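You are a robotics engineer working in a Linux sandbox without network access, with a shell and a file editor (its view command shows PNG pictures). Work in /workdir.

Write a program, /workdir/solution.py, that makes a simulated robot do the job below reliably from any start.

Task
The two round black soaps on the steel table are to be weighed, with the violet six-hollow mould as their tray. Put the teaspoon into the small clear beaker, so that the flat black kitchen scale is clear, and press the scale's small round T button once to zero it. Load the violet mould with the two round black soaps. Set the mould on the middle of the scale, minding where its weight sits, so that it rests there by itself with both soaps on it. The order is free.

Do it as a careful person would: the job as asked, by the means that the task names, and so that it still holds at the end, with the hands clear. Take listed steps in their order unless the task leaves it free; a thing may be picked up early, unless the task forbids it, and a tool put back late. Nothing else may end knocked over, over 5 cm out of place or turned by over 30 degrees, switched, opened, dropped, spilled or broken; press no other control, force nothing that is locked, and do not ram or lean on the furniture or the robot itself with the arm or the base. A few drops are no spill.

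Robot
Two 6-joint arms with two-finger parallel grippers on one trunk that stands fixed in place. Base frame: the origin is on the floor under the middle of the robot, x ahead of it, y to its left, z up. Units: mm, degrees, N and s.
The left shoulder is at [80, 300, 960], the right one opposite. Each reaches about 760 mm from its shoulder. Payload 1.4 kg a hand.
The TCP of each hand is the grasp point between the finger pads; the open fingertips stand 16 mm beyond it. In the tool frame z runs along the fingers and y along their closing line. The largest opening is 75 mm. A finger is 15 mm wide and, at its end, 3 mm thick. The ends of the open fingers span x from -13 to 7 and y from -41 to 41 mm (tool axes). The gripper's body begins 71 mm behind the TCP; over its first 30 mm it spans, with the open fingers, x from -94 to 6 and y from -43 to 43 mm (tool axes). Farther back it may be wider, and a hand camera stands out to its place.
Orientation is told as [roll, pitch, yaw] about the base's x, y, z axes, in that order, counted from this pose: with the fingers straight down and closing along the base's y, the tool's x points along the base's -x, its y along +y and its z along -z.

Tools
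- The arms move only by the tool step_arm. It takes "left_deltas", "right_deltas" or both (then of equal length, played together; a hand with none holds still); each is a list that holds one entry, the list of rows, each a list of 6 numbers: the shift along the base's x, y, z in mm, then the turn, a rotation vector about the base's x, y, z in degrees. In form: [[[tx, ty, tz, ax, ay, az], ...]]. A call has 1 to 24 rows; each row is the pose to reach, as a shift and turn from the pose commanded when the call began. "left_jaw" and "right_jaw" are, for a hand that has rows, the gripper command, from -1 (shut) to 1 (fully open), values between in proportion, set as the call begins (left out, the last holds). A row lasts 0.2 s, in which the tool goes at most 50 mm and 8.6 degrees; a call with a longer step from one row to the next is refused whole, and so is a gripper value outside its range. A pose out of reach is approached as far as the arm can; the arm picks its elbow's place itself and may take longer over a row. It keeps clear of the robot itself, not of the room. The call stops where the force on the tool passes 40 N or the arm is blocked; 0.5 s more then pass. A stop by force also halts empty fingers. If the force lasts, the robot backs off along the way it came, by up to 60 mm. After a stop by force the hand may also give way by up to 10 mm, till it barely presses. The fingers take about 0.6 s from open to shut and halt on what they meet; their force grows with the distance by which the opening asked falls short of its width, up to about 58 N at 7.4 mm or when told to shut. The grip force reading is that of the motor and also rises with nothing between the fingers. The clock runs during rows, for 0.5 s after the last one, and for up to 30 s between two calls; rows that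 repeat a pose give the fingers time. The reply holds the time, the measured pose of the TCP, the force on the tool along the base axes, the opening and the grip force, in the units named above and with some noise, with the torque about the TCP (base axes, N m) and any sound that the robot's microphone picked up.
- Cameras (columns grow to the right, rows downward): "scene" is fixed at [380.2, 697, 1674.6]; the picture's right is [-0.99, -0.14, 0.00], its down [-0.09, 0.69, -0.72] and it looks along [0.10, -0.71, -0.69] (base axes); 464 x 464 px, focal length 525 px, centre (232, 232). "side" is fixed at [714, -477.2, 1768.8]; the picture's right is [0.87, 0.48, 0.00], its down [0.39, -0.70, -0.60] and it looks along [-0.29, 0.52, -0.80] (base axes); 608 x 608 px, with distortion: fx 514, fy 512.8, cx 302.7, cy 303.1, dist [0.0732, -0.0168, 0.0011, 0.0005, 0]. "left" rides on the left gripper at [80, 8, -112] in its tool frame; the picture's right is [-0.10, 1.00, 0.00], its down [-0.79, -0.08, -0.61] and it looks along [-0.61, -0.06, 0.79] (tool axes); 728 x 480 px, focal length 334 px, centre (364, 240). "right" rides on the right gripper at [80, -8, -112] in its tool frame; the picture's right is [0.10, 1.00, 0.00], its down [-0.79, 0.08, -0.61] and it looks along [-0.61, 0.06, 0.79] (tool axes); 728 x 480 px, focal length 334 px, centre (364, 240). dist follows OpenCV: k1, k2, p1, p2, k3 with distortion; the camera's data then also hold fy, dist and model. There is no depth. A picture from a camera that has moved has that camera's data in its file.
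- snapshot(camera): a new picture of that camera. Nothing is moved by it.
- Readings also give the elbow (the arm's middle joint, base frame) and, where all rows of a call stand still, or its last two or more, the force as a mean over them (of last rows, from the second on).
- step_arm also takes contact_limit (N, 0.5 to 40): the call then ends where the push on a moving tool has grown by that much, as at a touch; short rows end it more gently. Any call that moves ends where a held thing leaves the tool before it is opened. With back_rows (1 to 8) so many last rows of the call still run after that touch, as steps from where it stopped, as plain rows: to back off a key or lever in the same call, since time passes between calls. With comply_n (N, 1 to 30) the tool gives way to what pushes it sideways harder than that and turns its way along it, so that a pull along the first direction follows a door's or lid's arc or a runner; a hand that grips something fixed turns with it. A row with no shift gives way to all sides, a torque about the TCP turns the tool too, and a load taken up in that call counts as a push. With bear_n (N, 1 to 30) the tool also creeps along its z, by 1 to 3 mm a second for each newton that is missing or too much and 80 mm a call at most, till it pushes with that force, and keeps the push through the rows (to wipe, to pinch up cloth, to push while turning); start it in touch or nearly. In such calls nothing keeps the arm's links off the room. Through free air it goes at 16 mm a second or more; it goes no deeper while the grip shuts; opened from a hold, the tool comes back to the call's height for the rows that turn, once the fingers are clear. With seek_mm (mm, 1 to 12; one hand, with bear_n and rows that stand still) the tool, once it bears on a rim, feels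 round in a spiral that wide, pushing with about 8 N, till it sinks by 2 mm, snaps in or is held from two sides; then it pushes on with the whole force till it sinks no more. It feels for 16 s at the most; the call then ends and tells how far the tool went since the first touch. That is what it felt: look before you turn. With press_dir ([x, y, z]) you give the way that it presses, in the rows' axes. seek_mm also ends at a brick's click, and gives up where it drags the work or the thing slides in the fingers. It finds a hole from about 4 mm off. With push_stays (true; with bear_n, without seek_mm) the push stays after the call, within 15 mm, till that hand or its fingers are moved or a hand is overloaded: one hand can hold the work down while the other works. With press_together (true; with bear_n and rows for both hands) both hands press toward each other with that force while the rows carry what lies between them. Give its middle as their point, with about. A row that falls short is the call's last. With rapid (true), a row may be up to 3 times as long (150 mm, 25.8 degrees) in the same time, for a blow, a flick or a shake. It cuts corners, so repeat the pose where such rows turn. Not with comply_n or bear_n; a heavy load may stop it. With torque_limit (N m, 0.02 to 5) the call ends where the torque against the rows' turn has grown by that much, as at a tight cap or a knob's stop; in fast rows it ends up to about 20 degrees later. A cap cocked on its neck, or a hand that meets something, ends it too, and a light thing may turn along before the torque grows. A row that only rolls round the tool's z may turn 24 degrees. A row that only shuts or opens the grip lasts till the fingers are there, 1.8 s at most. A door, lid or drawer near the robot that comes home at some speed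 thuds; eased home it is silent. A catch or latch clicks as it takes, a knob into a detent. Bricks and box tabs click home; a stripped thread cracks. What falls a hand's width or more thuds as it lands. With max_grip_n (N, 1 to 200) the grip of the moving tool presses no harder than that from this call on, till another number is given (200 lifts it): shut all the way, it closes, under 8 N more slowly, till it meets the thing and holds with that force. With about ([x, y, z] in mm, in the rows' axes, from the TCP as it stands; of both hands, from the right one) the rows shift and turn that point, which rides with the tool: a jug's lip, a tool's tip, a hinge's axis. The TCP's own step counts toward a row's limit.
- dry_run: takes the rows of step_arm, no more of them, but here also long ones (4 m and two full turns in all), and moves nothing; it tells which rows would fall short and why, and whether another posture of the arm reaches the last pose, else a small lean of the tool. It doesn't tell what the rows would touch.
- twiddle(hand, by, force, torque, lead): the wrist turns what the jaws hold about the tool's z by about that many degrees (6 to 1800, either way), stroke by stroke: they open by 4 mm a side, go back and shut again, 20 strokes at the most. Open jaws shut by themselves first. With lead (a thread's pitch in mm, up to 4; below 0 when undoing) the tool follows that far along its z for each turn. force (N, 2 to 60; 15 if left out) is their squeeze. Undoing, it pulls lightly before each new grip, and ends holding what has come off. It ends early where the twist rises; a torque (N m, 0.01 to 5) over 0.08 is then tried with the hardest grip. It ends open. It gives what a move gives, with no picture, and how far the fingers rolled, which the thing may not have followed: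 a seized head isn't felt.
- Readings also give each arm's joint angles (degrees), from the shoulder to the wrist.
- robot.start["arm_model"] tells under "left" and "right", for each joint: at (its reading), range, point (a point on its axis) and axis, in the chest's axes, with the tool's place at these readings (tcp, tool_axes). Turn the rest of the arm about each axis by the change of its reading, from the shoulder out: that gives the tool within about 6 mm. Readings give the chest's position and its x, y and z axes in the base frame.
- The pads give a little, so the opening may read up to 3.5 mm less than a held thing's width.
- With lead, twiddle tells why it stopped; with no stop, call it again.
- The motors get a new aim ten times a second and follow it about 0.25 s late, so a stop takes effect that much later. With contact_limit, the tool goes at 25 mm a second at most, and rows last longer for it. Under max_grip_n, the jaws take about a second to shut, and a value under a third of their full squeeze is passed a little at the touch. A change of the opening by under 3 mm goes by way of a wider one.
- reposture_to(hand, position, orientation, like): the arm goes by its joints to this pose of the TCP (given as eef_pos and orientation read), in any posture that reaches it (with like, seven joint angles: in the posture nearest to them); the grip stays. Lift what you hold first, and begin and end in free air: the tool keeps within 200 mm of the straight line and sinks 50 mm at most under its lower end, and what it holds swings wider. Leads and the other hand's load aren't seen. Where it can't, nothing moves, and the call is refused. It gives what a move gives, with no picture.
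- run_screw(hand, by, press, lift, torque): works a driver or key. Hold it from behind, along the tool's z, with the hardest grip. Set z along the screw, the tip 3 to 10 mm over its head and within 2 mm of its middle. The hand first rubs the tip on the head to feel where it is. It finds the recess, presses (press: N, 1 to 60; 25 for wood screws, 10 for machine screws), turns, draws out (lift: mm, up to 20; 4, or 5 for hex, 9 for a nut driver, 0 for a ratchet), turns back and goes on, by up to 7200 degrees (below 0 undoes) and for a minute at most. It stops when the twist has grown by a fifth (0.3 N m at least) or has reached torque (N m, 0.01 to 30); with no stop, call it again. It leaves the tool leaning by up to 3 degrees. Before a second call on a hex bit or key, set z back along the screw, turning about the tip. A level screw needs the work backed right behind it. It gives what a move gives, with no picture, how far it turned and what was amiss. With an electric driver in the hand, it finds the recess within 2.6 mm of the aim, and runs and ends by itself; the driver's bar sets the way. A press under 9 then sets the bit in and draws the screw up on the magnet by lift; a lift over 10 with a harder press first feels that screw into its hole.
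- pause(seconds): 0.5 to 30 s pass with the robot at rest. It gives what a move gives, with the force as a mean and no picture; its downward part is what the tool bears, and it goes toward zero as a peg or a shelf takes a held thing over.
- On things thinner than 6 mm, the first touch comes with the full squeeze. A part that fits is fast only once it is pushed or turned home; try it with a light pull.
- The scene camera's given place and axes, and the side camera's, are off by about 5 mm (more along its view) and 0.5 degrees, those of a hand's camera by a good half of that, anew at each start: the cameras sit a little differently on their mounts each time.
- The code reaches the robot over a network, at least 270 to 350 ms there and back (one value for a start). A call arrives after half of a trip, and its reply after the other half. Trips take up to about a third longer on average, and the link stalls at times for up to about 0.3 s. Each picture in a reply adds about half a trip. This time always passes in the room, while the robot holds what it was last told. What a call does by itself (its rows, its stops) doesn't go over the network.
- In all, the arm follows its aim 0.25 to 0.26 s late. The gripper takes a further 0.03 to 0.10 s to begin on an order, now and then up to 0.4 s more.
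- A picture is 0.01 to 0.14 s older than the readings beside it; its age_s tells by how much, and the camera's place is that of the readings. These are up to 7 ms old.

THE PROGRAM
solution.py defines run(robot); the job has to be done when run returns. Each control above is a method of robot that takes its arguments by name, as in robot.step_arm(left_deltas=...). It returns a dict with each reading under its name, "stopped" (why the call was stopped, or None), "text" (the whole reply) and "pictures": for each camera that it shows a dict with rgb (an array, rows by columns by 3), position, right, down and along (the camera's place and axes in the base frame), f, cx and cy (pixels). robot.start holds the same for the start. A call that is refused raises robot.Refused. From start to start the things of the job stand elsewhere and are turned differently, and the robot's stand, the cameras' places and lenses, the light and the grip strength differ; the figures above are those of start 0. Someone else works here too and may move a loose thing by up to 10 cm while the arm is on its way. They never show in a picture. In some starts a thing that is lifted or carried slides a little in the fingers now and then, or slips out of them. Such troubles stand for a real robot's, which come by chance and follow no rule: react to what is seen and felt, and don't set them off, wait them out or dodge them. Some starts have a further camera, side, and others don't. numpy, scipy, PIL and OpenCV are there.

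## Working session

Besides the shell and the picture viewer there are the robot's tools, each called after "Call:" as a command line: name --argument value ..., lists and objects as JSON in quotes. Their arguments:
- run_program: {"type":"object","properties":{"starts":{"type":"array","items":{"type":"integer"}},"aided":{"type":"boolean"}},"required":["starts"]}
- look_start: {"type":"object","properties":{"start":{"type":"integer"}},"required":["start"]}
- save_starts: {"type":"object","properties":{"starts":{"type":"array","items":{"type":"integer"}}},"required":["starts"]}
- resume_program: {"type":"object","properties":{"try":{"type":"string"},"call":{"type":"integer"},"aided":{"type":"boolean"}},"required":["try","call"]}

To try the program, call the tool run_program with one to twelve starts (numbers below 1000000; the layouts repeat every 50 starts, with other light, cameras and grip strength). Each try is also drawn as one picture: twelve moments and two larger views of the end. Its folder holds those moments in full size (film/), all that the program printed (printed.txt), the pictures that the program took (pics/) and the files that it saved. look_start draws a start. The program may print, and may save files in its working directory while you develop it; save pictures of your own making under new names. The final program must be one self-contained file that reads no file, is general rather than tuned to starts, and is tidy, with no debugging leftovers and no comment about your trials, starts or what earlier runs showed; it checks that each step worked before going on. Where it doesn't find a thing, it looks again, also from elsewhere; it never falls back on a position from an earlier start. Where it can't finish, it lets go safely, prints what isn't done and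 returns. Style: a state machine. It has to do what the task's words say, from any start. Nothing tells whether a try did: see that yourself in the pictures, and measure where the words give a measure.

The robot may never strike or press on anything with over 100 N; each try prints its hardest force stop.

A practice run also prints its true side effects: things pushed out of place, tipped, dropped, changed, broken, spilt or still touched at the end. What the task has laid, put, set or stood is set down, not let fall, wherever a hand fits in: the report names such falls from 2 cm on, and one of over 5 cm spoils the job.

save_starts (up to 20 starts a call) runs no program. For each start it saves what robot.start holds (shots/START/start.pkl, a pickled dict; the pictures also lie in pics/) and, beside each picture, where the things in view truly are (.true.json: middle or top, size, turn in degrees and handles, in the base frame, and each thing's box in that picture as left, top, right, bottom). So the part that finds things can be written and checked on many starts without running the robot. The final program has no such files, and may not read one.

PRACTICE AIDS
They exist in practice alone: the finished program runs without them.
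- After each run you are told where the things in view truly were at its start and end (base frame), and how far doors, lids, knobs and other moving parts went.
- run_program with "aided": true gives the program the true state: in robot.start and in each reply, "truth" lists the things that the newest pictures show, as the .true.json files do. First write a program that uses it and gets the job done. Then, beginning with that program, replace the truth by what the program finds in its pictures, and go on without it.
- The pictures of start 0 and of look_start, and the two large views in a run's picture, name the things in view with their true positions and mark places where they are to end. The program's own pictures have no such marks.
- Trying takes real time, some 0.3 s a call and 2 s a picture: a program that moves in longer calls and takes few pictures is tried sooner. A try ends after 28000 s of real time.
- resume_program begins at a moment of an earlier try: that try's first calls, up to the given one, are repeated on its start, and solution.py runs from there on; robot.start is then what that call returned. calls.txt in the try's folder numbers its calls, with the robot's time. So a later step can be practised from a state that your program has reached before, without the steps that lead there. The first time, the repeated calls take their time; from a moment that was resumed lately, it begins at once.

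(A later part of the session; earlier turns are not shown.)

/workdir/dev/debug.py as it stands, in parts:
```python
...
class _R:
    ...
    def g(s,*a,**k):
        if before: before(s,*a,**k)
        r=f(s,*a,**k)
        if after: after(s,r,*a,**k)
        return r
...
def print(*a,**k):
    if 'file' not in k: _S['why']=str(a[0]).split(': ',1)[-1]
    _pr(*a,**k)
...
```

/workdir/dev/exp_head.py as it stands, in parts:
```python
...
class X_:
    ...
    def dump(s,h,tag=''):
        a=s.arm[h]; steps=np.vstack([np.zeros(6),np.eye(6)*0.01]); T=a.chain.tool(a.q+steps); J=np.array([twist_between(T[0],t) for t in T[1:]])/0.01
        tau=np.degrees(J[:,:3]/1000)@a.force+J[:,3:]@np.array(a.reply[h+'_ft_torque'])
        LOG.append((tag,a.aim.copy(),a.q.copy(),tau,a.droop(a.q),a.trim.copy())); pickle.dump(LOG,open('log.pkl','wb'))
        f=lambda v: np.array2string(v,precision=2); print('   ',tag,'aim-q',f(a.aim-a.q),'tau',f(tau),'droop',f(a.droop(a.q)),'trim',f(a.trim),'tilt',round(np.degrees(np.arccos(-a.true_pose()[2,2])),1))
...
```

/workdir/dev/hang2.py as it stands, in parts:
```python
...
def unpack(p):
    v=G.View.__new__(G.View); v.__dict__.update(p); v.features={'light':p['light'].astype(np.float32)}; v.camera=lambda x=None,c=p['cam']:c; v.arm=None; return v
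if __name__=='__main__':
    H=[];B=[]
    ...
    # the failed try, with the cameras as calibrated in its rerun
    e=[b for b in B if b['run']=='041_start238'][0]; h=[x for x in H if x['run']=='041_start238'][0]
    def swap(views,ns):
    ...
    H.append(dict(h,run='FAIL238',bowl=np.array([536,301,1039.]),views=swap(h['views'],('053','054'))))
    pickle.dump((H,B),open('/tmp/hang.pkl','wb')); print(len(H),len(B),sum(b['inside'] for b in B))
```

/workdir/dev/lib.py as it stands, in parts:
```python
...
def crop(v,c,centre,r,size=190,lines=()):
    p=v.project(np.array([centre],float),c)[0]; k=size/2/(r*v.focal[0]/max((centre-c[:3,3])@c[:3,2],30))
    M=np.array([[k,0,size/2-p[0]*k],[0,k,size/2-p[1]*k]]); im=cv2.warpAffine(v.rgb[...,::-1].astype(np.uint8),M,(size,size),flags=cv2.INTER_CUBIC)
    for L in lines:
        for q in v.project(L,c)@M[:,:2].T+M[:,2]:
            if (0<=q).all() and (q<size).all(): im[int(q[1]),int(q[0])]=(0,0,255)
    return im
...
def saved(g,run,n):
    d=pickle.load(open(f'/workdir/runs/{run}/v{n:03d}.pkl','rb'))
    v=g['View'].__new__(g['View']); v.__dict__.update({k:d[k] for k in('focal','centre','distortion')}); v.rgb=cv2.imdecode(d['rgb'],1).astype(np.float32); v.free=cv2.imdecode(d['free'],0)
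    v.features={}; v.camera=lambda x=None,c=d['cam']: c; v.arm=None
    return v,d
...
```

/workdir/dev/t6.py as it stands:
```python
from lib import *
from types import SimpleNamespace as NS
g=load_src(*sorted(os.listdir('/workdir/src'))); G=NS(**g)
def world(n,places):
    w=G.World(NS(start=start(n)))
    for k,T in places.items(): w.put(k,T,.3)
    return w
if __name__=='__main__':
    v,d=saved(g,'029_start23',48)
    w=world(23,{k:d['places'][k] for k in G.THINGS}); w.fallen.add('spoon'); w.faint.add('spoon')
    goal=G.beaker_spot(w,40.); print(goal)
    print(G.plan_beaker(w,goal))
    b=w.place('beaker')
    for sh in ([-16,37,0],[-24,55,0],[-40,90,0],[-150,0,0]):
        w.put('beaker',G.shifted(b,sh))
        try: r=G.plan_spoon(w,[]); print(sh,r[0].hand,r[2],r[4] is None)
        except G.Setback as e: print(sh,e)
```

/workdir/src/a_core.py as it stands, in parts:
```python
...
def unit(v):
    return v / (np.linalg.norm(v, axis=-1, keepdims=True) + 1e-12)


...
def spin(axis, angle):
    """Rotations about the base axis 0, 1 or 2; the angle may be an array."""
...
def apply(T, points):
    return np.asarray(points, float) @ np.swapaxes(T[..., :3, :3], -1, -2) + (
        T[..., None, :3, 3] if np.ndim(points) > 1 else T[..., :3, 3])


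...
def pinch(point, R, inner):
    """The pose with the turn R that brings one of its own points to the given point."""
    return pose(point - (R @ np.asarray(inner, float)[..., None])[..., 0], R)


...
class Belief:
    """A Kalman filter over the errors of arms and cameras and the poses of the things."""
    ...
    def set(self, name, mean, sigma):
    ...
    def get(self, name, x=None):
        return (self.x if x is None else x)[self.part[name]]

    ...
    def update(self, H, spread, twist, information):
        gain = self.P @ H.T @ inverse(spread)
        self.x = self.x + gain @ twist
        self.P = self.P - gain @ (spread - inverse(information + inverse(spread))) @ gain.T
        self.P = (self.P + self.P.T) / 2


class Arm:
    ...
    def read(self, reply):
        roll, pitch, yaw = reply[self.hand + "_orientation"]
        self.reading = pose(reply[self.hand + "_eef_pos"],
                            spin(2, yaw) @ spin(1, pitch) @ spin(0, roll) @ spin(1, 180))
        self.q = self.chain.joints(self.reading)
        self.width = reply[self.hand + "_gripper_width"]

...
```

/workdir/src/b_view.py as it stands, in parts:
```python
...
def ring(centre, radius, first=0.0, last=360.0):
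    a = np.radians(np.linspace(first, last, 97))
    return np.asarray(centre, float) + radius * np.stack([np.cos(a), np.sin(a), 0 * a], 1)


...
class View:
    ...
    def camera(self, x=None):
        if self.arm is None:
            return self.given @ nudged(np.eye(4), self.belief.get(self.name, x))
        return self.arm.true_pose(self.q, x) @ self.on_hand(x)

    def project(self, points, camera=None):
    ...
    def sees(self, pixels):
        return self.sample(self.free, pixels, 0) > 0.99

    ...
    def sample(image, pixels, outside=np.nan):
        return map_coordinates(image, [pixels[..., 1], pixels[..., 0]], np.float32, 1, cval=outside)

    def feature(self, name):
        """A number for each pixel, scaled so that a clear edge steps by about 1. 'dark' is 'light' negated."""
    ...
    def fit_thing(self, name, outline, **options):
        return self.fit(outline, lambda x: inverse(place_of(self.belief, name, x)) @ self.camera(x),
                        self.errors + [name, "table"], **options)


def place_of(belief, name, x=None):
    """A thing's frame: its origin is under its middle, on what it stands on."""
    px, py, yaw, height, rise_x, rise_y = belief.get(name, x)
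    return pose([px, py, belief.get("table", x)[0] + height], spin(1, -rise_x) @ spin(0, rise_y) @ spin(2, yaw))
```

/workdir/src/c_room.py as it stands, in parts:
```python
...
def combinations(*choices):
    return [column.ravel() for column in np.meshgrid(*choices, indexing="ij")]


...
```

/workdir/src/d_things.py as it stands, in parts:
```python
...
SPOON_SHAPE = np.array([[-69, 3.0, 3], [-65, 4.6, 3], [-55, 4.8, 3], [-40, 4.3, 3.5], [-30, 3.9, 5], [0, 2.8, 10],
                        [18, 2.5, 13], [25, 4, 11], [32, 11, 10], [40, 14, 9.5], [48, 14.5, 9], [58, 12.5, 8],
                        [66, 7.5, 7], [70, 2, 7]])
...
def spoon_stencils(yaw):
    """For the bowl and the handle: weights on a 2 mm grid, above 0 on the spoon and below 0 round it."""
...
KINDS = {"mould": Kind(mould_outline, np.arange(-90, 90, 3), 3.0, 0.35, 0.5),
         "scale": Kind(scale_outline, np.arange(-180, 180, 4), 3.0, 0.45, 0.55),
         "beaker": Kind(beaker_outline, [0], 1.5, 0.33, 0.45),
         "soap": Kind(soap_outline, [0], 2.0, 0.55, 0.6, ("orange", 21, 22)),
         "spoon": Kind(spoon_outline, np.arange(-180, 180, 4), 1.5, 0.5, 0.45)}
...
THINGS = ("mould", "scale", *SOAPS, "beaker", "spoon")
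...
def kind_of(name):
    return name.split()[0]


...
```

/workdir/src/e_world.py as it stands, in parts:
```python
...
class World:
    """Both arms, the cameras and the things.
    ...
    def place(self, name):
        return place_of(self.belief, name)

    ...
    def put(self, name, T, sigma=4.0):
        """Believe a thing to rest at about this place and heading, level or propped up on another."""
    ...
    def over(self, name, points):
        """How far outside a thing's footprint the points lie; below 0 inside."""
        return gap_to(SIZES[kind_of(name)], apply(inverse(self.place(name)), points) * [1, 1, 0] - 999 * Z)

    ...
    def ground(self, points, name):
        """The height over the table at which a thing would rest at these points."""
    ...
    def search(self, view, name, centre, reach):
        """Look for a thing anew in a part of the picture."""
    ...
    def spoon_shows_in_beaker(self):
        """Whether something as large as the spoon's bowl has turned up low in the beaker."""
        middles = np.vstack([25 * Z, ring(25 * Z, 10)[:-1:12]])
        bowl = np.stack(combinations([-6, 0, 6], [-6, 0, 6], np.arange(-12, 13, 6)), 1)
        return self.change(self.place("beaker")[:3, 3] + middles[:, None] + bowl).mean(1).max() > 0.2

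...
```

```bash
cd /workdir/dev; cat > hang3.py <<'E'
from hang2 import *
H,B=pickle.load(open('/tmp/hang.pkl','rb'))
def chg(p,f):
    step=p['light'].astype(np.float32)-f['light'].astype(np.float32)
    return np.minimum(np.abs(step-np.median(step))*5,1)
def tile(p,f,centre,r=90,size=150):
    v=unpack(p); v.rgb=cv2.imdecode(p['rgb'],1).astype(np.float32); a=crop(v,p['cam'],np.array(centre,float),r,size)
    c=chg(p,f)*255; c=np.dstack([c,c,c]); c[(p['free']==0)|(f['free']==0)]*=[1,.5,.5]; c[...,0][(p['free']==0)|(f['free']==0)]+=70; v.rgb=np.clip(c,0,255); b=crop(v,p['cam'],np.array(centre,float),r,size)
    return np.hstack([a,b])
def sheet(items,dz,cols=2,size=150,r=90):
    T=[]
    for e in items:
        t=[tile(*e['views'][c],e['beaker'][:3,3]+[0,0,dz],r,size) if c in e['views'] else np.zeros((size,2*size,3),np.uint8) for c in('scene','side')]
        t=np.hstack(t).copy(); cv2.putText(t,e['run'][-10:]+str(e.get('tag','')),(2,12),0,.4,(0,0,255),1); T.append(t)
    while len(T)%cols: T.append(T[0]*0)
    cv2.imwrite('m.png',np.vstack([np.hstack(T[i:i+cols]) for i in range(0,len(T),cols)]))
if __name__=='__main__':
    print(len(H),len(B))
    ins=[b for b in B if b['inside']]
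    sheet([B[-1]]+ins[::9]+[b for b in B if not b['inside']][::30],60)
E
python3 hang3.py
```

```text
69 170
```

View /workdir/dev/m.png

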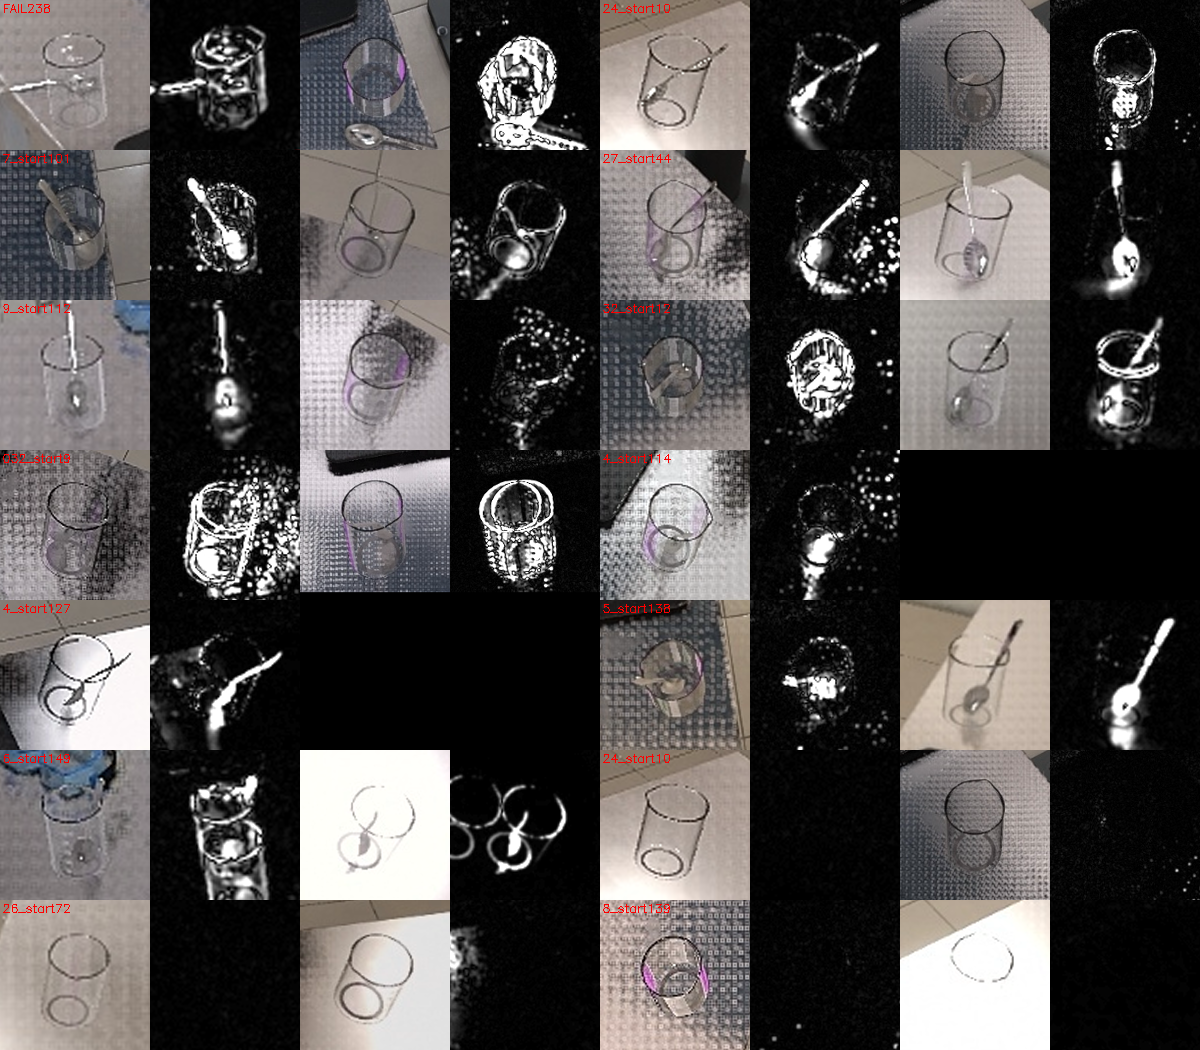

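```bash
cd /workdir/dev; cat > hang4.py <<'E'
from hang3 import *
globals().update({k:v for k,v in g.items() if not k.startswith('__') and k not in('G',)})
def steps(e,cams,blur=0.7,gain=5):
    out=[]
    for c in cams:
        if c not in e['views']: continue
        p,f=e['views'][c]; v=unpack(p); v.free=p['free']&f['free']
        step=p['light'].astype(np.float32)-f['light'].astype(np.float32)
        s=np.minimum(np.abs(step-np.median(step))*gain,1)
        out.append((v,cv2.GaussianBlur(s,(0,0),blur)))
    return out
AL=np.r_[np.arange(-66,21,6),np.arange(36,63,5)]
def score(S,bowl,end,gap=6,parts=False):
    """straight spoons from bowl middle to handle end"""
    ax=unit(bowl-end); P=bowl[:,None]+ax[:,None]*(AL-48)[:,None]; half=np.interp(AL,*SPOON_SHAPE.T[:2])
    out=[]
    for v,s in S:
        side=unit(np.cross(ax,bowl-v.camera()[:3,3]))[:,None]*(half+gap)[:,None]
        px=v.project(np.array([P,P+side,P-side])); seen=v.sees(px).all(0); on,a,b=v.sample(s,px,0)
        r=(on-np.maximum(a,b))*seen
        out.append([r[:,m].sum(1)/np.maximum(seen[:,m].sum(1),m.sum()/2) for m in(AL>22,AL<22)])
    return np.array(out)
def standing(b):
    x,y,az=combinations(np.arange(-24,25,4),np.arange(-24,25,4),np.arange(0,360,8)); k=(np.hypot(x,y)<25)
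    bowl=np.c_[x,y,0*x+24][k]; rim=(spin(2,az)@X*31+95*Z)[k]; k=(bowl[:,:2]*rim[:,:2]).sum(1)<100
    bowl,rim=bowl[k],rim[k]
    return b+bowl,b+bowl+117*unit(rim-bowl)
def lying(b):
    x,y,az=combinations(np.arange(-150,151,4),np.arange(-150,151,4),np.arange(0,360,6)); bowl=np.c_[x,y,0*x+8]; return b+bowl,b+bowl+117*spin(2,az)@X
if __name__=='__main__':
    for cams in(('scene','side'),('scene',)):
        R=[]
        for e in B:
            S=steps(e,cams); s=score(S,*standing(e['beaker'][:3,3])).mean(0)
            t=np.sqrt(np.maximum(s,0).prod(0)); R.append((e['inside'],t.max(),s.mean(0).max(),e['run'],e['n']))
        for col in(1,2):
            print(cams,col,'in ',np.sort([r[col] for r in R if r[0]])[:14].round(2).tolist())
            print(cams,col,'out',[(round(float(r[col]),2),r[3]) for r in sorted(R,key=lambda r:-r[col]) if not r[0]][:6])
E
time python3 hang4.py
```

```text
('scene', 'side') 1 in  [0.11, 0.13, 0.15, 0.15, 0.16, 0.17, 0.17, 0.18, 0.18, 0.18, 0.19, 0.19, 0.19, 0.19]
('scene', 'side') 1 out [(0.33, '036_start142'), (0.32, '027_start104'), (0.32, '027_start104'), (0.3, '027_start104'), (0.3, '034_start129'), (0.27, '027_start104')]
('scene', 'side') 2 in  [0.11, 0.17, 0.19, 0.2, 0.2, 0.2, 0.22, 0.22, 0.22, 0.22, 0.22, 0.23, 0.23, 0.23]
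('scene', 'side') 2 out [(0.34, '036_start142'), (0.34, '027_start104'), (0.33, '027_start104'), (0.33, '027_start104'), (0.31, '034_start129'), (0.29, '027_start104')]
('scene',) 1 in  [0.0, 0.0, 0.19, 0.21, 0.21, 0.23, 0.23, 0.24, 0.25, 0.25, 0.25, 0.26, 0.27, 0.28]
('scene',) 1 out [(0.51, '032_start32'), (0.46, '033_start26'), (0.46, '032_start9'), (0.39, '032_start12'), (0.37, '032_start12'), (0.34, '033_start23')]
('scene',) 2 in  [0.05, 0.11, 0.2, 0.24, 0.24, 0.25, 0.27, 0.3, 0.31, 0.32, 0.32, 0.33, 0.33, 0.34]
('scene',) 2 out [(0.51, '032_start32'), (0.49, '033_start26'), (0.46, '032_start9'), (0.43, '033_start23'), (0.41, '032_start12'), (0.4, '032_start12')]
real	0m14.266s
user	0m11.998s
sys	0m2.001s
```

```bash
cd /workdir/dev; cat > hang5.py <<'E'
from hang4 import *
def hyp(e):
    sw,asd=combinations(np.arange(-60,61,3),np.arange(-12,13,3))
    F=e['hand']@pinch(12*Z,spin(1,sw)@spin(2,asd),12*Z)@e['frame']
    return sw,asd,F
PTS=np.c_[AL,0*AL,np.interp(AL,SPOON_SHAPE[:,0],SPOON_SHAPE[:,2])-2*(AL>22)-1]; HALF=np.interp(AL,*SPOON_SHAPE.T[:2])
def score2(S,F,gap=6):
    P=apply(F,PTS); out=[]
    for v,s in S:
        side=unit(np.cross(F[:,:3,0],F[:,:3,3]-v.camera()[:3,3]))[:,None]*(HALF+gap)[:,None]
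        px=v.project(np.array([P,P+side,P-side])); seen=v.sees(px).all(0); on,a,b=v.sample(s,px,0)
        r=(on-np.maximum(a,b))*seen
        out.append([r[:,m].sum(1)/np.maximum(seen[:,m].sum(1),m.sum()/2) for m in(AL>22,AL<22)])
    return np.array(out)
if __name__=='__main__':
    for cams in(('scene','side'),('scene',)):
        R=[]
        for e in H:
            S=steps(e,cams); sw,asd,F=hyp(e); s=score2(S,F).mean((0,1)); k=s.argmax(); bw=apply(F,[48,0,7]); b0=apply(e['hand']@e['frame'],[48,0,7])
            near=np.linalg.norm((bw-b0)[:,:2],axis=1)<16
            R.append((np.linalg.norm((bw[k]-e['bowl'])[:2]),np.linalg.norm((b0-e['bowl'])[:2]),np.linalg.norm((b0-bw[k])[:2]),s[k],s[near].max(),sw[k],asd[k],e['run'],len(S)))
        print(cams,np.percentile([r[0] for r in R],[50,80,95]),np.percentile([r[1] for r in R],[50,80,95]))
        for r in sorted(R,key=lambda r:-max(r[:3]))[:12]: print('  err %.0f was %.0f moved %.0f  best %.2f near %.2f sw %d as %d %s %d'%r)
E
time python3 hang5.py
```

```text
('scene', 'side') [ 6.6 12.2 32.3] [ 6.4  9.7 17.8]
  err 77 was 2 moved 79  best 0.49 near 0.44 sw 60 as 3 029_start111 2
  err 15 was 54 moved 40  best 0.41 near -0.00 sw -33 as -9 FAIL238 2
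  err 43 was 6 moved 48  best 0.15 near 0.00 sw -36 as 0 034_start119 1
  err 46 was 11 moved 36  best 0.21 near 0.14 sw 27 as 3 034_start121 1
  err 37 was 6 moved 33  best 0.04 near -0.00 sw 27 as -12 029_start112 2
  err 12 was 19 moved 29  best 0.16 near -0.06 sw 21 as -9 029_start107 2
  err 23 was 3 moved 25  best 0.19 near 0.18 sw 21 as -9 032_start12 2
  err 25 was 8 moved 21  best 0.21 near 0.16 sw 15 as -9 029_start109 2
  err 24 was 7 moved 18  best 0.25 near 0.20 sw 15 as 3 034_start114 1
  err 10 was 23 moved 20  best 0.38 near 0.27 sw -12 as 6 035_start137 2
  err 5 was 18 moved 22  best 0.46 near 0.46 sw -18 as -6 027_start44 2
  err 16 was 8 moved 21  best 0.52 near 0.50 sw -15 as 9 034_start118 1
('scene',) [ 7.7 17.3 44.8] [ 6.4  9.7 17.8]
  err 79 was 19 moved 61  best 0.00 near -0.01 sw -60 as -9 029_start107 1
  err 61 was 10 moved 64  best 0.00 near -0.04 sw 54 as -12 027_start54 1
  err 54 was 6 moved 60  best 0.00 near 0.00 sw -60 as -12 029_start112 1
  err 19 was 54 moved 38  best 0.31 near -0.03 sw -30 as -12 FAIL238 1
  err 43 was 6 moved 48  best 0.15 near 0.00 sw -36 as 0 034_start119 1
  err 46 was 11 moved 36  best 0.21 near 0.14 sw 27 as 3 034_start121 1
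  err 38 was 3 moved 36  best 0.11 near 0.07 sw -27 as 6 035_start140 1
  err 24 was 4 moved 28  best 0.22 near 0.21 sw -24 as 3 027_start49 1
  err 24 was 10 moved 25  best 0.27 near 0.19 sw -21 as 3 033_start26 1
  err 25 was 8 moved 21  best 0.42 near 0.32 sw 15 as -9 029_start109 1
  err 17 was 23 moved 25  best 0.60 near 0.35 sw -12 as 12 035_start137 1
  err 24 was 7 moved 18  best 0.25 near 0.20 sw 15 as 3 034_start114 1
real	0m1.914s
user	0m1.637s
sys	0m0.440s
```

```bash
cd /workdir/dev; cat > hang6.py <<'E'
from hang5 import *
def mkworld(e,cams):
    run='041_start238' if e['run']=='FAIL238' else e['run']
    d=pickle.load(open(f'/workdir/runs/{run}/v{e["n"]:03d}.pkl','rb'))
    w=World.__new__(World); w.belief=Belief(); w.belief.set('table',900,[.01]); w.arms={}; w.known=set(); w.fallen=set(); w.faint=set(); w.looks={n:KINDS[kind_of(n)] for n in THINGS}
    for n in('scale','mould'):
        if n in d['places']: w.put(n,d['places'][n],.3)
    w.put('beaker',e['beaker'],.3)
    w.fixed={c:unpack(e['views'][c][0]) for c in cams if c in e['views']}; w.first={c:unpack(e['views'][c][1]) for c in cams if c in e['views']}
    return w
def lying_score(w,clear):
    centre=w.place('beaker')[:3,3]; half_x=half_y=170
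    grid = centre + np.moveaxis(np.mgrid[-half_x:half_x:2, -half_y:half_y:2, 2:3], 0, -1)[:, :, 0]
    grid[..., 2] += w.ground(grid, "spoon")
    change, yaws = w.change(grid).astype(np.float32), KINDS["spoon"].yaws
    scores = np.ones((len(yaws), *change.shape), np.float32) * (w.over("scale", grid) > 0)
    for score, yaw in zip(scores, yaws):
        for stencil in spoon_stencils(yaw):
            score *= np.maximum(cv2.filter2D(change, -1, stencil), 0) ** 0.5
        rel=(centre-grid)[...,:2]@spin(2,yaw)[:2,:2]
        score*=np.hypot(np.maximum(np.abs(rel[...,0])-55,0),rel[...,1])>clear
    k, i, j = np.unravel_index(scores.argmax(), scores.shape)
    return scores[k,i,j],grid[i,j]
if __name__=='__main__':
    for cams in(('scene','side'),('scene',)):
        R=[]
        for e in B:
            if not e['inside'] and (e['spoon'][2]>915 or np.hypot(*(e['spoon'][:2]-e['beaker'][:2,3]))>160): continue
            w=mkworld(e,cams); s,p=lying_score(w,38); R.append((e['inside'],round(float(s),2),e['run'],int(np.hypot(*(p-e['spoon'])[:2])),w.spoon_shows_in_beaker()))
        print(cams,'in',[r[1:3] for r in sorted(R,key=lambda r:-r[1]) if r[0]][:8], sum(not r[4] for r in R if r[0]))
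        print(cams,'out',[r[1:] for r in sorted(R,key=lambda r:-r[1]) if not r[0]])
    for cams in(('scene','side'),('scene',)):
      for true in(-35,-25,25):
        R=[]
        for e in H[:-1]:
            S=steps(e,cams); e=dict(e,frame=pinch(12*Z,spin(1,true),12*Z)@e['frame']); sw,asd,F=hyp(e); s=score2(S,F).mean((0,1)); k=s.argmax(); bw=apply(F,[48,0,7]); b0=apply(e['hand']@e['frame'],[48,0,7])
            near=np.linalg.norm((bw-b0)[:,:2],axis=1)<16
            R.append((s[k]-s[near].max(),np.linalg.norm((bw[k]-e['bowl'])[:2]),np.linalg.norm((b0-e['bowl'])[:2])))
        R=np.array(R); hit=R[:,0]>.25; print(cams,true,'off %.0f'%np.median(R[:,2]),'detected %.2f'%hit.mean(),'err',np.percentile(R[hit,1],[50,90,100]))
E
time python3 hang6.py
```

```text
('scene', 'side') in [(0.46, '035_start138'), (0.44, '034_start128'), (0.39, '034_start125'), (0.38, '027_start102'), (0.36, '032_start12'), (0.36, '036_start143'), (0.32, '029_start110'), (0.3, '034_start117')] 0
('scene', 'side') out [(0.58, '029_start23', 3, np.False_), (0.55, '026_start55', 15, np.False_), (0.45, '026_start55', 15, np.False_), (0.41, '026_start98', 4, np.False_), (0.4, '026_start55', 7, np.False_), (0.39, '026_start54', 0, np.False_), (0.39, '026_start85', 15, np.False_), (0.34, '026_start55', 12, np.False_), (0.33, '026_start54', 195, np.False_), (0.33, '026_start54', 2, np.False_), (0.33, '027_start104', 7, np.True_), (0.32, '027_start104', 9, np.True_), (0.31, '026_start98', 16, np.False_), (0.31, '027_start104', 9, np.True_), (0.28, '026_start98', 26, np.False_), (0.28, '027_start104', 10, np.True_), (0.27, '027_start104', 10, np.True_), (0.26, '027_start104', 10, np.True_), (0.24, 'FAIL238', 4, np.True_)]
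('scene',) in [(0.5, '036_start147'), (0.44, '034_start128'), (0.39, '034_start125'), (0.38, '036_start142'), (0.37, '024_start3'), (0.37, '036_start146'), (0.36, '036_start143'), (0.34, '027_start54')] 0
('scene',) out [(0.59, '029_start23', 5, np.False_), (0.49, '026_start54', 2, np.False_), (0.46, '026_start54', 0, np.False_), (0.44, '026_start98', 4, np.False_), (0.4, '026_start55', 96, np.False_), (0.38, '026_start55', 68, np.False_), (0.37, '026_start55', 54, np.False_), (0.37, '027_start104', 11, np.False_), (0.36, '026_start85', 4, np.False_), (0.36, '026_start98', 7, np.False_), (0.35, '026_start54', 20, np.False_), (0.35, '026_start55', 109, np.False_), (0.34, '027_start104', 1, np.False_), (0.33, '027_start104', 9, np.True_), (0.32, '027_start104', 12, np.False_), (0.28, '026_start98', 19, np.False_), (0.25, '027_start104', 14, np.True_), (0.25, '027_start104', 4, np.True_), (0.21, 'FAIL238', 80, np.True_)]
('scene', 'side') -35 off 39 detected 0.71 err [ 5.7 12.5 25.2]
('scene', 'side') -25 off 28 detected 0.51 err [ 5.2 10.3 26.4]
('scene', 'side') 25 off 32 detected 0.65 err [ 5.3 11.9 79.8]
('scene',) -35 off 39 detected 0.66 err [ 9.1 18.3 25.2]
('scene',) -25 off 28 detected 0.44 err [ 6.5 20.3 26.4]
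('scene',) 25 off 32 detected 0.51 err [ 7.5 14.1 21. ]
real	1m18.060s
user	1m16.878s
sys	0m0.891s
```

```bash
cd /workdir/dev; cat > hand1.py <<'E'
from hang import *
D=[]
for f in sorted(glob.glob('/workdir/runs/0[2-4]?_start*/log.txt')):
    run=f.split('/')[-2]
    if int(run[:3])<24: continue
    L=open(f).read().split('\n'); want=False; state=''
    for i,l in enumerate(L):
        if '=====' in l: state=l.split('=====')[1].split()[0]
        if ' -- find' in l: want='beaker' in l
        elif ' -- ' in l or '=====' in l: want=False
        if want and (m:=re.search(r'pic (\d+) (left|right)',l)) and any('ok beaker' in x for x in L[i+1:i+12]):
            n=int(m[1]); d=pickle.load(open(f'/workdir/runs/{run}/v{n:03d}.pkl','rb')); want=False
            b=d['truth'].get('beaker'); t=d['truth'].get('teaspoon')
            if not b: continue
            b=np.array(b[0]['centre']); inside=bool(t) and t[0]['centre'][2]>950 and np.hypot(*(t[0]['centre']-b)[:2])<35
            if any(a[2] for a in d['arms'].values()): continue
            if not inside and state in('inspect',) and not t: continue
            nx=[int(m[1]) for x in L[i+1:i+80] if (m:=re.search(r'pic (\d+) ',x))]
            place=pickle.load(open(f'/workdir/runs/{run}/v{(nx or [n])[0]:03d}.pkl','rb'))['places'].get('beaker')
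            if place is None: continue
            v,_=saved(g,run,n); v.belief=G.Belief(); v.belief.set('table',900,[.5]); v.belief.set('beaker',[*place[:2,3],0,0,0,0],[5,5,.01,.4,.01,.01]); v.errors=[]; v.arm=True
            ok=v.fit_thing('beaker',G.BEAKER_EDGES,needed=.4)
            if not ok: continue
            D.append(dict(run=run,n=n,state=state,inside=inside,beaker=G.place_of(v.belief,'beaker')[:3,3],spoon=t and t[0],d=d))
pickle.dump(D,open('/tmp/hand.pkl','wb')); print(len(D),sum(e['inside'] for e in D),[(s,sum(e['state']==s and e['inside'] for e in D),sum(e['state']==s and not e['inside'] for e in D)) for s in {e['state'] for e in D}])
T=[crop(saved(g,e['run'],e['n'])[0],e['d']['cam'],e['beaker']+[0,0,65],80,170) for e in D if e['inside'] and e['state']=='check_beaker'][::2][:35]
cv2.imwrite('m.png',np.vstack([np.hstack(T[i:i+7]) for i in range(0,len(T)-6,7)]))
E
time python3 hand1.py; ls /workdir/runs/040_start238/pics | sed -n 55,72p
```

```text
265 159 [('check_beaker', np.int64(57), 0), ('make_room', np.int64(16), 15), ('survey', 0, 83), ('recover', np.int64(10), 8), ('zero_scale', np.int64(5), 0), ('inspect', np.int64(57), 0), ('insert_spoon', np.int64(9), 0), ('set_mould', np.int64(5), 0)]
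075_right.json
075_right.png
088_right.json
088_right.png
095_right.json
095_right.png
096_scene.json
096_scene.png
097_side.json
097_side.png
099_right.json
099_right.png
101_right.json
101_right.png
112_scene.json
112_scene.png
113_side.json
113_side.png
real	0m4.487s
user	0m4.188s
sys	0m0.286s
```

View /workdir/dev/m.png

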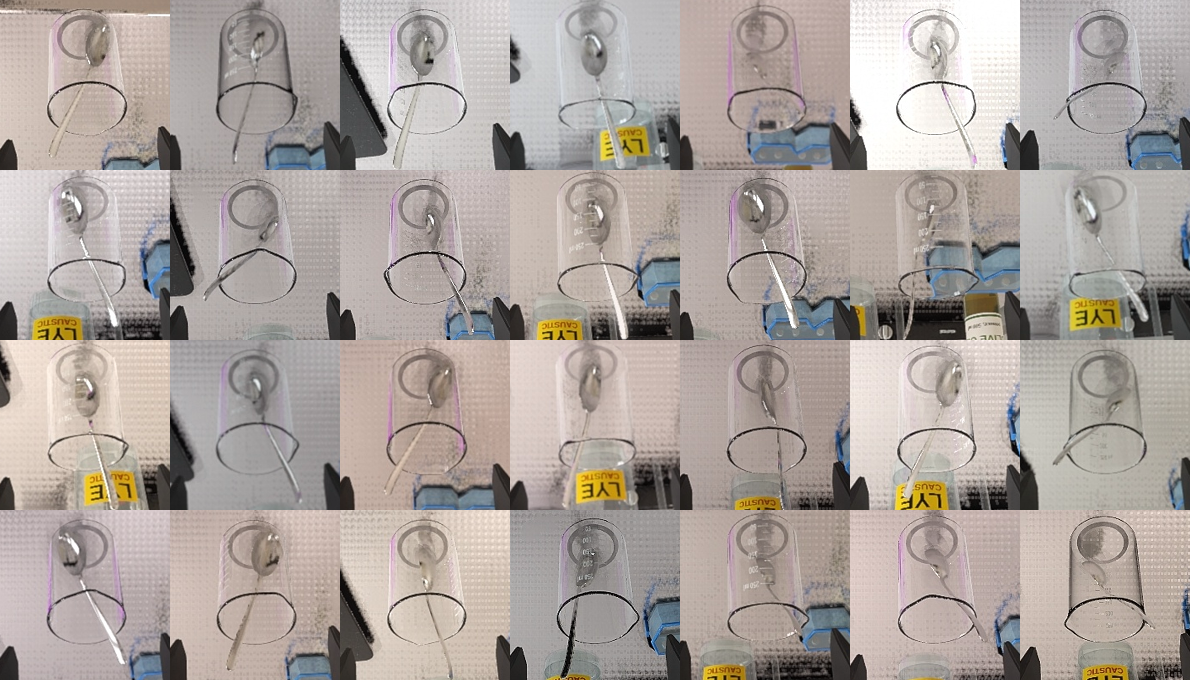

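```bash
cd /workdir/dev; cat > hand2.py <<'E'
from hang import *
globals().update({k:v for k,v in g.items() if not k.startswith('__') and k not in('G',)})
D=pickle.load(open('/tmp/hand.pkl','rb'))
def hyps():
    # neck position inside, rim crossing
    az,ox,oy=combinations(np.arange(0,360,3),np.arange(-16,9,4),np.arange(-14,15,2))
    R=spin(2,az); rim=R@X*32+95*Z; neck=(R@np.c_[ox,oy,0*ox+48][...,None])[...,0]
    return rim,unit(rim-neck)
RIM,AX=hyps()
def handle(v,b,w=(3,5),k=.04,lo=-42,hi=34,mode='ridge'):
    s=np.arange(lo,hi,3); P=b+RIM[:,None]+AX[:,None]*s[:,None]; eye=v.camera()[:3,3]
    side=unit(np.cross(AX,b+RIM-eye))[:,None]; f=v.feature('light'); best=0
    at=v.project(P); n=v.project(P[:,:1]+side)-at[:,:1]; seen=v.sees(at); on=v.sample(f,at,0); out=[]
    for x in w:
        a,c=on-v.sample(f,at+n*x,0),on-v.sample(f,at-n*x,0)
        r=np.where(a*c>0,np.sign(a)*np.minimum(abs(a),abs(c)),0); r=r/(abs(r)+k)*seen
        if mode=='ridge': out.append(abs(r.sum(1))/np.maximum(seen.sum(1),len(s)*.7))
        else:
            m=len(s)//mode*mode; out.append(abs(r[:,:m].reshape(len(r),mode,-1).sum(2)).sum(1)/np.maximum(seen.sum(1),len(s)*.7))
    out=np.max(out,0); i=out.argmax(); return out[i],P[i]
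if __name__=='__main__':
    V=[saved(g,e['run'],e['n'])[0] for e in D]; ins=np.array([e['inside'] for e in D])
    for kw in(dict(),dict(mode=3),dict(w=(6,),mode=3),dict(w=(4,7),mode=3,k=.02)):
        S=np.array([handle(v,e['beaker'],**kw)[0] for v,e in zip(V,D)])
        print(kw,'in',np.percentile(S[ins],[0,2,5,10,20,50]).round(2).tolist(),'out',np.percentile(S[~ins],[50,80,90,95,98,100]).round(2).tolist(),flush=True)
E
time python3 hand2.py
```

```text
{} in [0.47, 0.52, 0.55, 0.57, 0.61, 0.72] out [0.67, 0.77, 0.82, 0.84, 0.85, 0.87]
{'mode': 3} in [0.49, 0.51, 0.54, 0.55, 0.59, 0.7] out [0.64, 0.72, 0.77, 0.78, 0.8, 0.81]
{'w': (6,), 'mode': 3} in [0.46, 0.51, 0.55, 0.57, 0.61, 0.7] out [0.63, 0.72, 0.77, 0.78, 0.8, 0.81]
{'w': (4, 7), 'mode': 3, 'k': 0.02} in [0.59, 0.63, 0.64, 0.66, 0.69, 0.78] out [0.71, 0.8, 0.84, 0.84, 0.86, 0.86]
real	1m17.134s
user	1m12.900s
sys	0m4.275s
```

```bash
cd /workdir/dev; cat > hand3.py <<'E'
from hand2 import *
def sheet(items,size=170):
    T=[]
    for s,P,e in items:
        t=crop(saved(g,e['run'],e['n'])[0],e['d']['cam'],e['beaker']+[0,0,65],80,size,[P]).copy(); cv2.putText(t,f"{s:.2f} {e['run'][1:3]}.{e['run'][9:]} {e['n']} {int(e['inside'])}",(2,12),0,.4,(255,0,0),1); T.append(t)
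    while len(T)%7: T.append(T[0]*0)
    cv2.imwrite('m.png',np.vstack([np.hstack(T[i:i+7]) for i in range(0,len(T),7)]))
if __name__=='__main__':
    R=[(*handle(saved(g,e['run'],e['n'])[0],e['beaker']),e) for e in D[::2]]; R.sort(key=lambda r:r[0])
    sheet([r for r in R if not r[2]['inside']][::-1][:28:2]+[r for r in R if r[2]['inside']][:14])
E
time python3 hand3.py
```

```text
real	0m11.857s
user	0m10.957s
sys	0m1.053s
```

View /workdir/dev/m.png

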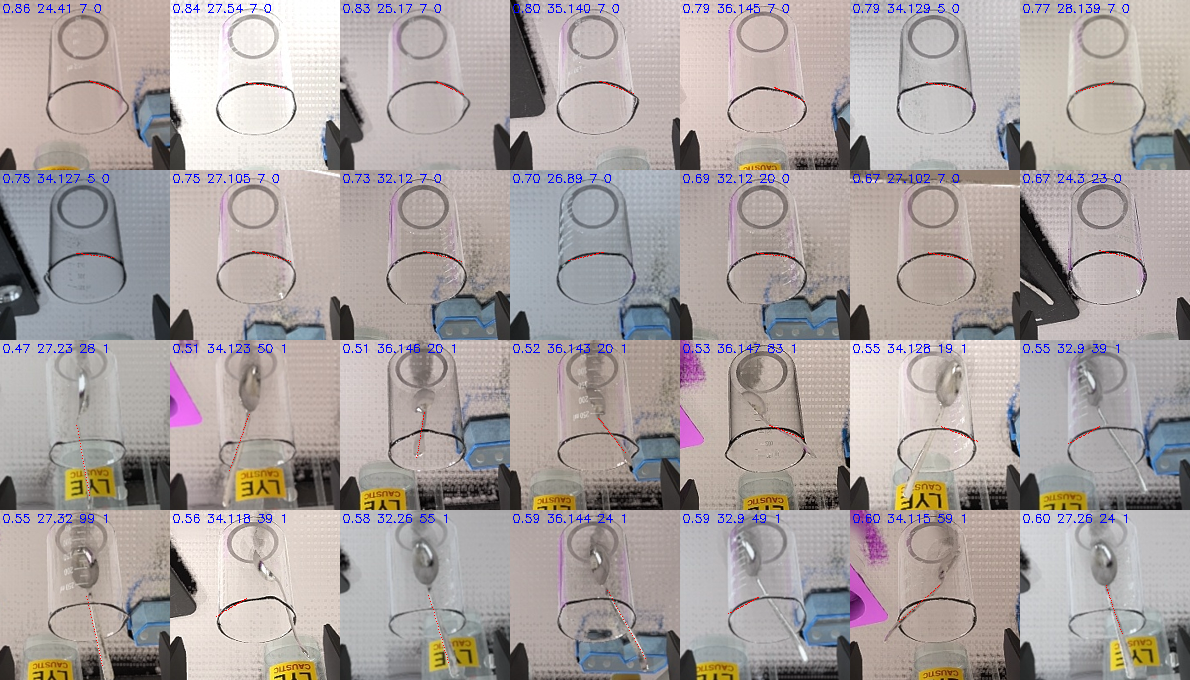

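```bash
cd /workdir/dev; cat > hand4.py <<'E'
from hand3 import *
def handle(v,b,w=(3,5,7),k=.04,lo=-42,hi=34,mode=1,edge=False):
    s=np.arange(lo,hi,3); P=b+RIM[:,None]+AX[:,None]*s[:,None]; eye=v.camera()[:3,3]
    side=np.cross(AX,unit(b+RIM-eye)); shown=np.linalg.norm(side,axis=1); side=unit(side)[:,None]; f=v.feature('light')
    free=v.free.copy(); cv2.polylines(free,[v.project(ring(b+95*Z,35)).round().astype(np.int32)],True,0,7)
    at=v.project(P); n=v.project(P[:,:1]+side)-at[:,:1]; seen=v.sample(free,at,0)>.99; on=v.sample(f,at,0); out=[]
    for x in w:
        a,c=on-v.sample(f,at+n*x,0),on-v.sample(f,at-n*x,0)
        r=np.where(a*c>0,np.sign(a)*np.minimum(abs(a),abs(c)),0) if not edge else (a-c)/2
        r=r/(abs(r)+k)*seen
        m=len(s)//mode*mode; out.append(abs(r[:,:m].reshape(len(r),mode,-1).sum(2)).sum(1)/np.maximum(seen.sum(1),len(s)*.7))
    out=np.max(out,0)*np.minimum(shown/.7,1); i=out.argmax(); return out[i],P[i]
if __name__=='__main__':
    from multiprocessing import Pool
    ins=np.array([e['inside'] for e in D])
    def one(a): e=D[a[0]]; return handle(saved(g,e['run'],e['n'])[0],e['beaker'],**a[1])
    with Pool(os.cpu_count()) as pool:
      for kw in(dict(mode=3),dict(w=(1.5,),edge=True,k=.02,mode=2),dict(w=(4,7),k=.08,mode=2),dict(w=(4,7),k=.02),dict(w=(6,)),dict()):
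        R=pool.map(one,[(i,kw) for i in range(len(D))]); S=np.array([r[0] for r in R])
        print(kw,'in',np.percentile(S[ins],[0,2,5,10,20,50]).round(2).tolist(),'out',np.percentile(S[~ins],[50,80,90,95,98,100]).round(2).tolist(),flush=True)
    R=sorted([(*r,e) for r,e in zip(R,D)],key=lambda r:r[0]); sheet([r for r in R if not r[2]['inside']][::-1][:14]+[r for r in R if r[2]['inside']][:14])
E
nproc; time python3 hand4.py
```

```text
2
{'mode': 3} in [0.28, 0.35, 0.42, 0.5, 0.57, 0.64] out [0.32, 0.42, 0.47, 0.5, 0.52, 0.58]
{'w': (1.5,), 'edge': True, 'k': 0.02, 'mode': 2} in [0.36, 0.44, 0.58, 0.61, 0.66, 0.77] out [0.45, 0.54, 0.6, 0.63, 0.66, 0.73]
{'w': (4, 7), 'k': 0.08, 'mode': 2} in [0.19, 0.24, 0.31, 0.4, 0.46, 0.56] out [0.24, 0.36, 0.4, 0.45, 0.47, 0.5]
{'w': (4, 7), 'k': 0.02} in [0.31, 0.36, 0.46, 0.54, 0.64, 0.75] out [0.4, 0.52, 0.56, 0.59, 0.6, 0.62]
{'w': (6,)} in [0.22, 0.27, 0.31, 0.41, 0.49, 0.63] out [0.29, 0.42, 0.47, 0.49, 0.51, 0.52]
{} in [0.27, 0.29, 0.4, 0.46, 0.57, 0.66] out [0.32, 0.43, 0.48, 0.51, 0.52, 0.57]
real	1m2.624s
user	1m54.174s
sys	0m7.699s
```

View /workdir/dev/m.png

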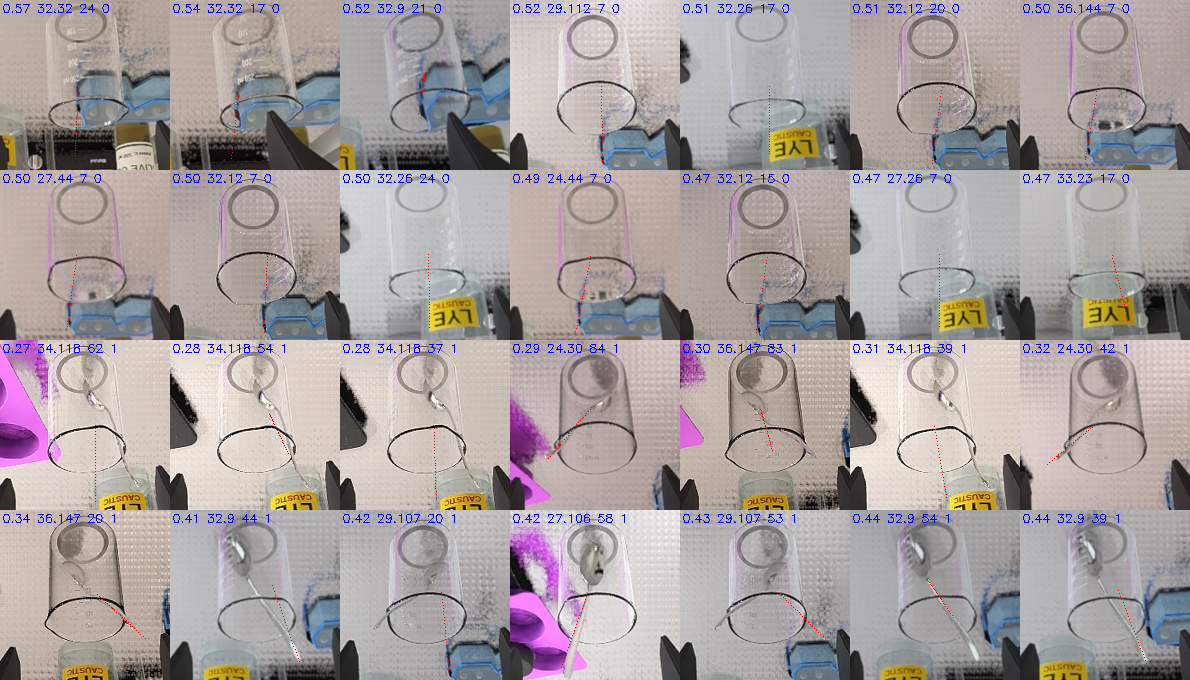

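```bash
cd /workdir/dev; cat > hand5.py <<'E'
from hand3 import *
def patch(v,b):
    eye=v.camera()[:3,3]; ray=unit(b+30*Z-eye); side=unit(np.cross(ray,Z)); up=np.cross(side,ray)
    a,u=np.mgrid[-45:46,-40:41]; P=b+30*Z+a[...,None]*up+u[...,None]*side
    return P,a,u,eye
def blob(v,b,med=5,q=93,half=24,foot=(19.5,28.5),top=60,show=False,bg='plane'):
    P,a,u,eye=patch(v,b); px=v.project(P); f=v.sample(v.feature('light'),px,0); f=cv2.medianBlur(f,5)
    if med>5: f=cv2.medianBlur(f,5)
    def at(z): return np.linalg.norm((eye+(P-eye)*((b[2]+z-eye[2])/(P-eye)[...,2:])-b)[...,:2],axis=-1)
    r0,r1=at(0),at(95)
    inside=(np.min([at(z) for z in range(0,top+1,10)],0)<half)&(abs(r1-35)>5)&((r0<foot[0])|(r0>foot[1]))&v.sees(px)
    A=np.c_[np.ones(inside.sum()),a[inside],u[inside]]; y=f[inside]
    if bg=='plane': res=y-A@np.linalg.lstsq(A,y,rcond=None)[0]
    else: res=y-np.median(y)
    if show:
        im=np.zeros(f.shape); im[inside]=res; im=np.clip(128+im*600,0,255)*inside; return np.dstack([im]*3).astype(np.uint8)
    return np.percentile(abs(res),q) if q else res.std()
if __name__=='__main__':
    V=[saved(g,e['run'],e['n'])[0] for e in D]; ins=np.array([e['inside'] for e in D])
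    for kw in(dict(bg='med'),dict(q=0),dict(q=97),dict(q=85),dict(half=20),dict(half=28),dict(top=45),dict(med=9),dict(foot=(18,30)),dict()):
        S=np.array([blob(v,e['beaker'],**kw) for v,e in zip(V,D)])
        print(kw,'in',np.percentile(S[ins],[0,2,5,10,20,50]).round(3).tolist(),'out',np.percentile(S[~ins],[50,80,90,95,98,100]).round(3).tolist(),flush=True)
    o=np.argsort(S); T=[]
    for i in [i for i in o[::-1] if not ins[i]][:12]+[i for i in o if ins[i]][:12]:
        v,e=V[i],D[i]; px=v.project(patch(v,e['beaker'])[0]).astype(np.float32); t=np.hstack([cv2.remap(v.rgb[...,::-1],px[...,0],px[...,1],1).astype(np.uint8),blob(v,e['beaker'],show=True)])
        t=cv2.resize(t,None,fx=1.8,fy=1.8); cv2.putText(t,f"{S[i]:.3f} {e['run'][1:3]}.{e['run'][9:]} {e['n']} {int(e['inside'])}",(2,12),0,.45,(0,0,255),1); T.append(t)
    cv2.imwrite('m.png',np.vstack([np.hstack(T[i:i+4]) for i in range(0,len(T),4)]))
E
time python3 hand5.py
```

```text
{'bg': 'med'} in [0.127, 0.132, 0.144, 0.162, 0.191, 0.259] out [0.04, 0.052, 0.058, 0.066, 0.266, 0.771]
{'q': 0} in [0.058, 0.063, 0.065, 0.069, 0.077, 0.103] out [0.016, 0.019, 0.023, 0.025, 0.104, 0.208]
{'q': 97} in [0.125, 0.146, 0.152, 0.162, 0.19, 0.243] out [0.036, 0.044, 0.055, 0.058, 0.321, 0.575]
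{'q': 85} in [0.075, 0.078, 0.08, 0.089, 0.102, 0.138] out [0.023, 0.027, 0.03, 0.034, 0.113, 0.251]
{'half': 20} in [0.099, 0.111, 0.114, 0.12, 0.141, 0.188] out [0.024, 0.032, 0.037, 0.039, 0.172, 0.221]
{'half': 28} in [0.108, 0.112, 0.116, 0.126, 0.149, 0.189] out [0.039, 0.048, 0.055, 0.065, 0.18, 0.339]
{'top': 45} in [0.103, 0.115, 0.121, 0.123, 0.134, 0.194] out [0.026, 0.031, 0.035, 0.039, 0.093, 0.194]
{'med': 9} in [0.097, 0.102, 0.106, 0.115, 0.132, 0.178] out [0.028, 0.034, 0.039, 0.041, 0.165, 0.382]
{'foot': (18, 30)} in [0.093, 0.104, 0.108, 0.12, 0.135, 0.185] out [0.03, 0.035, 0.042, 0.044, 0.175, 0.403]
{} in [0.105, 0.109, 0.114, 0.123, 0.138, 0.186] out [0.029, 0.035, 0.041, 0.043, 0.172, 0.382]
real	0m11.543s
user	0m10.715s
sys	0m1.024s
```

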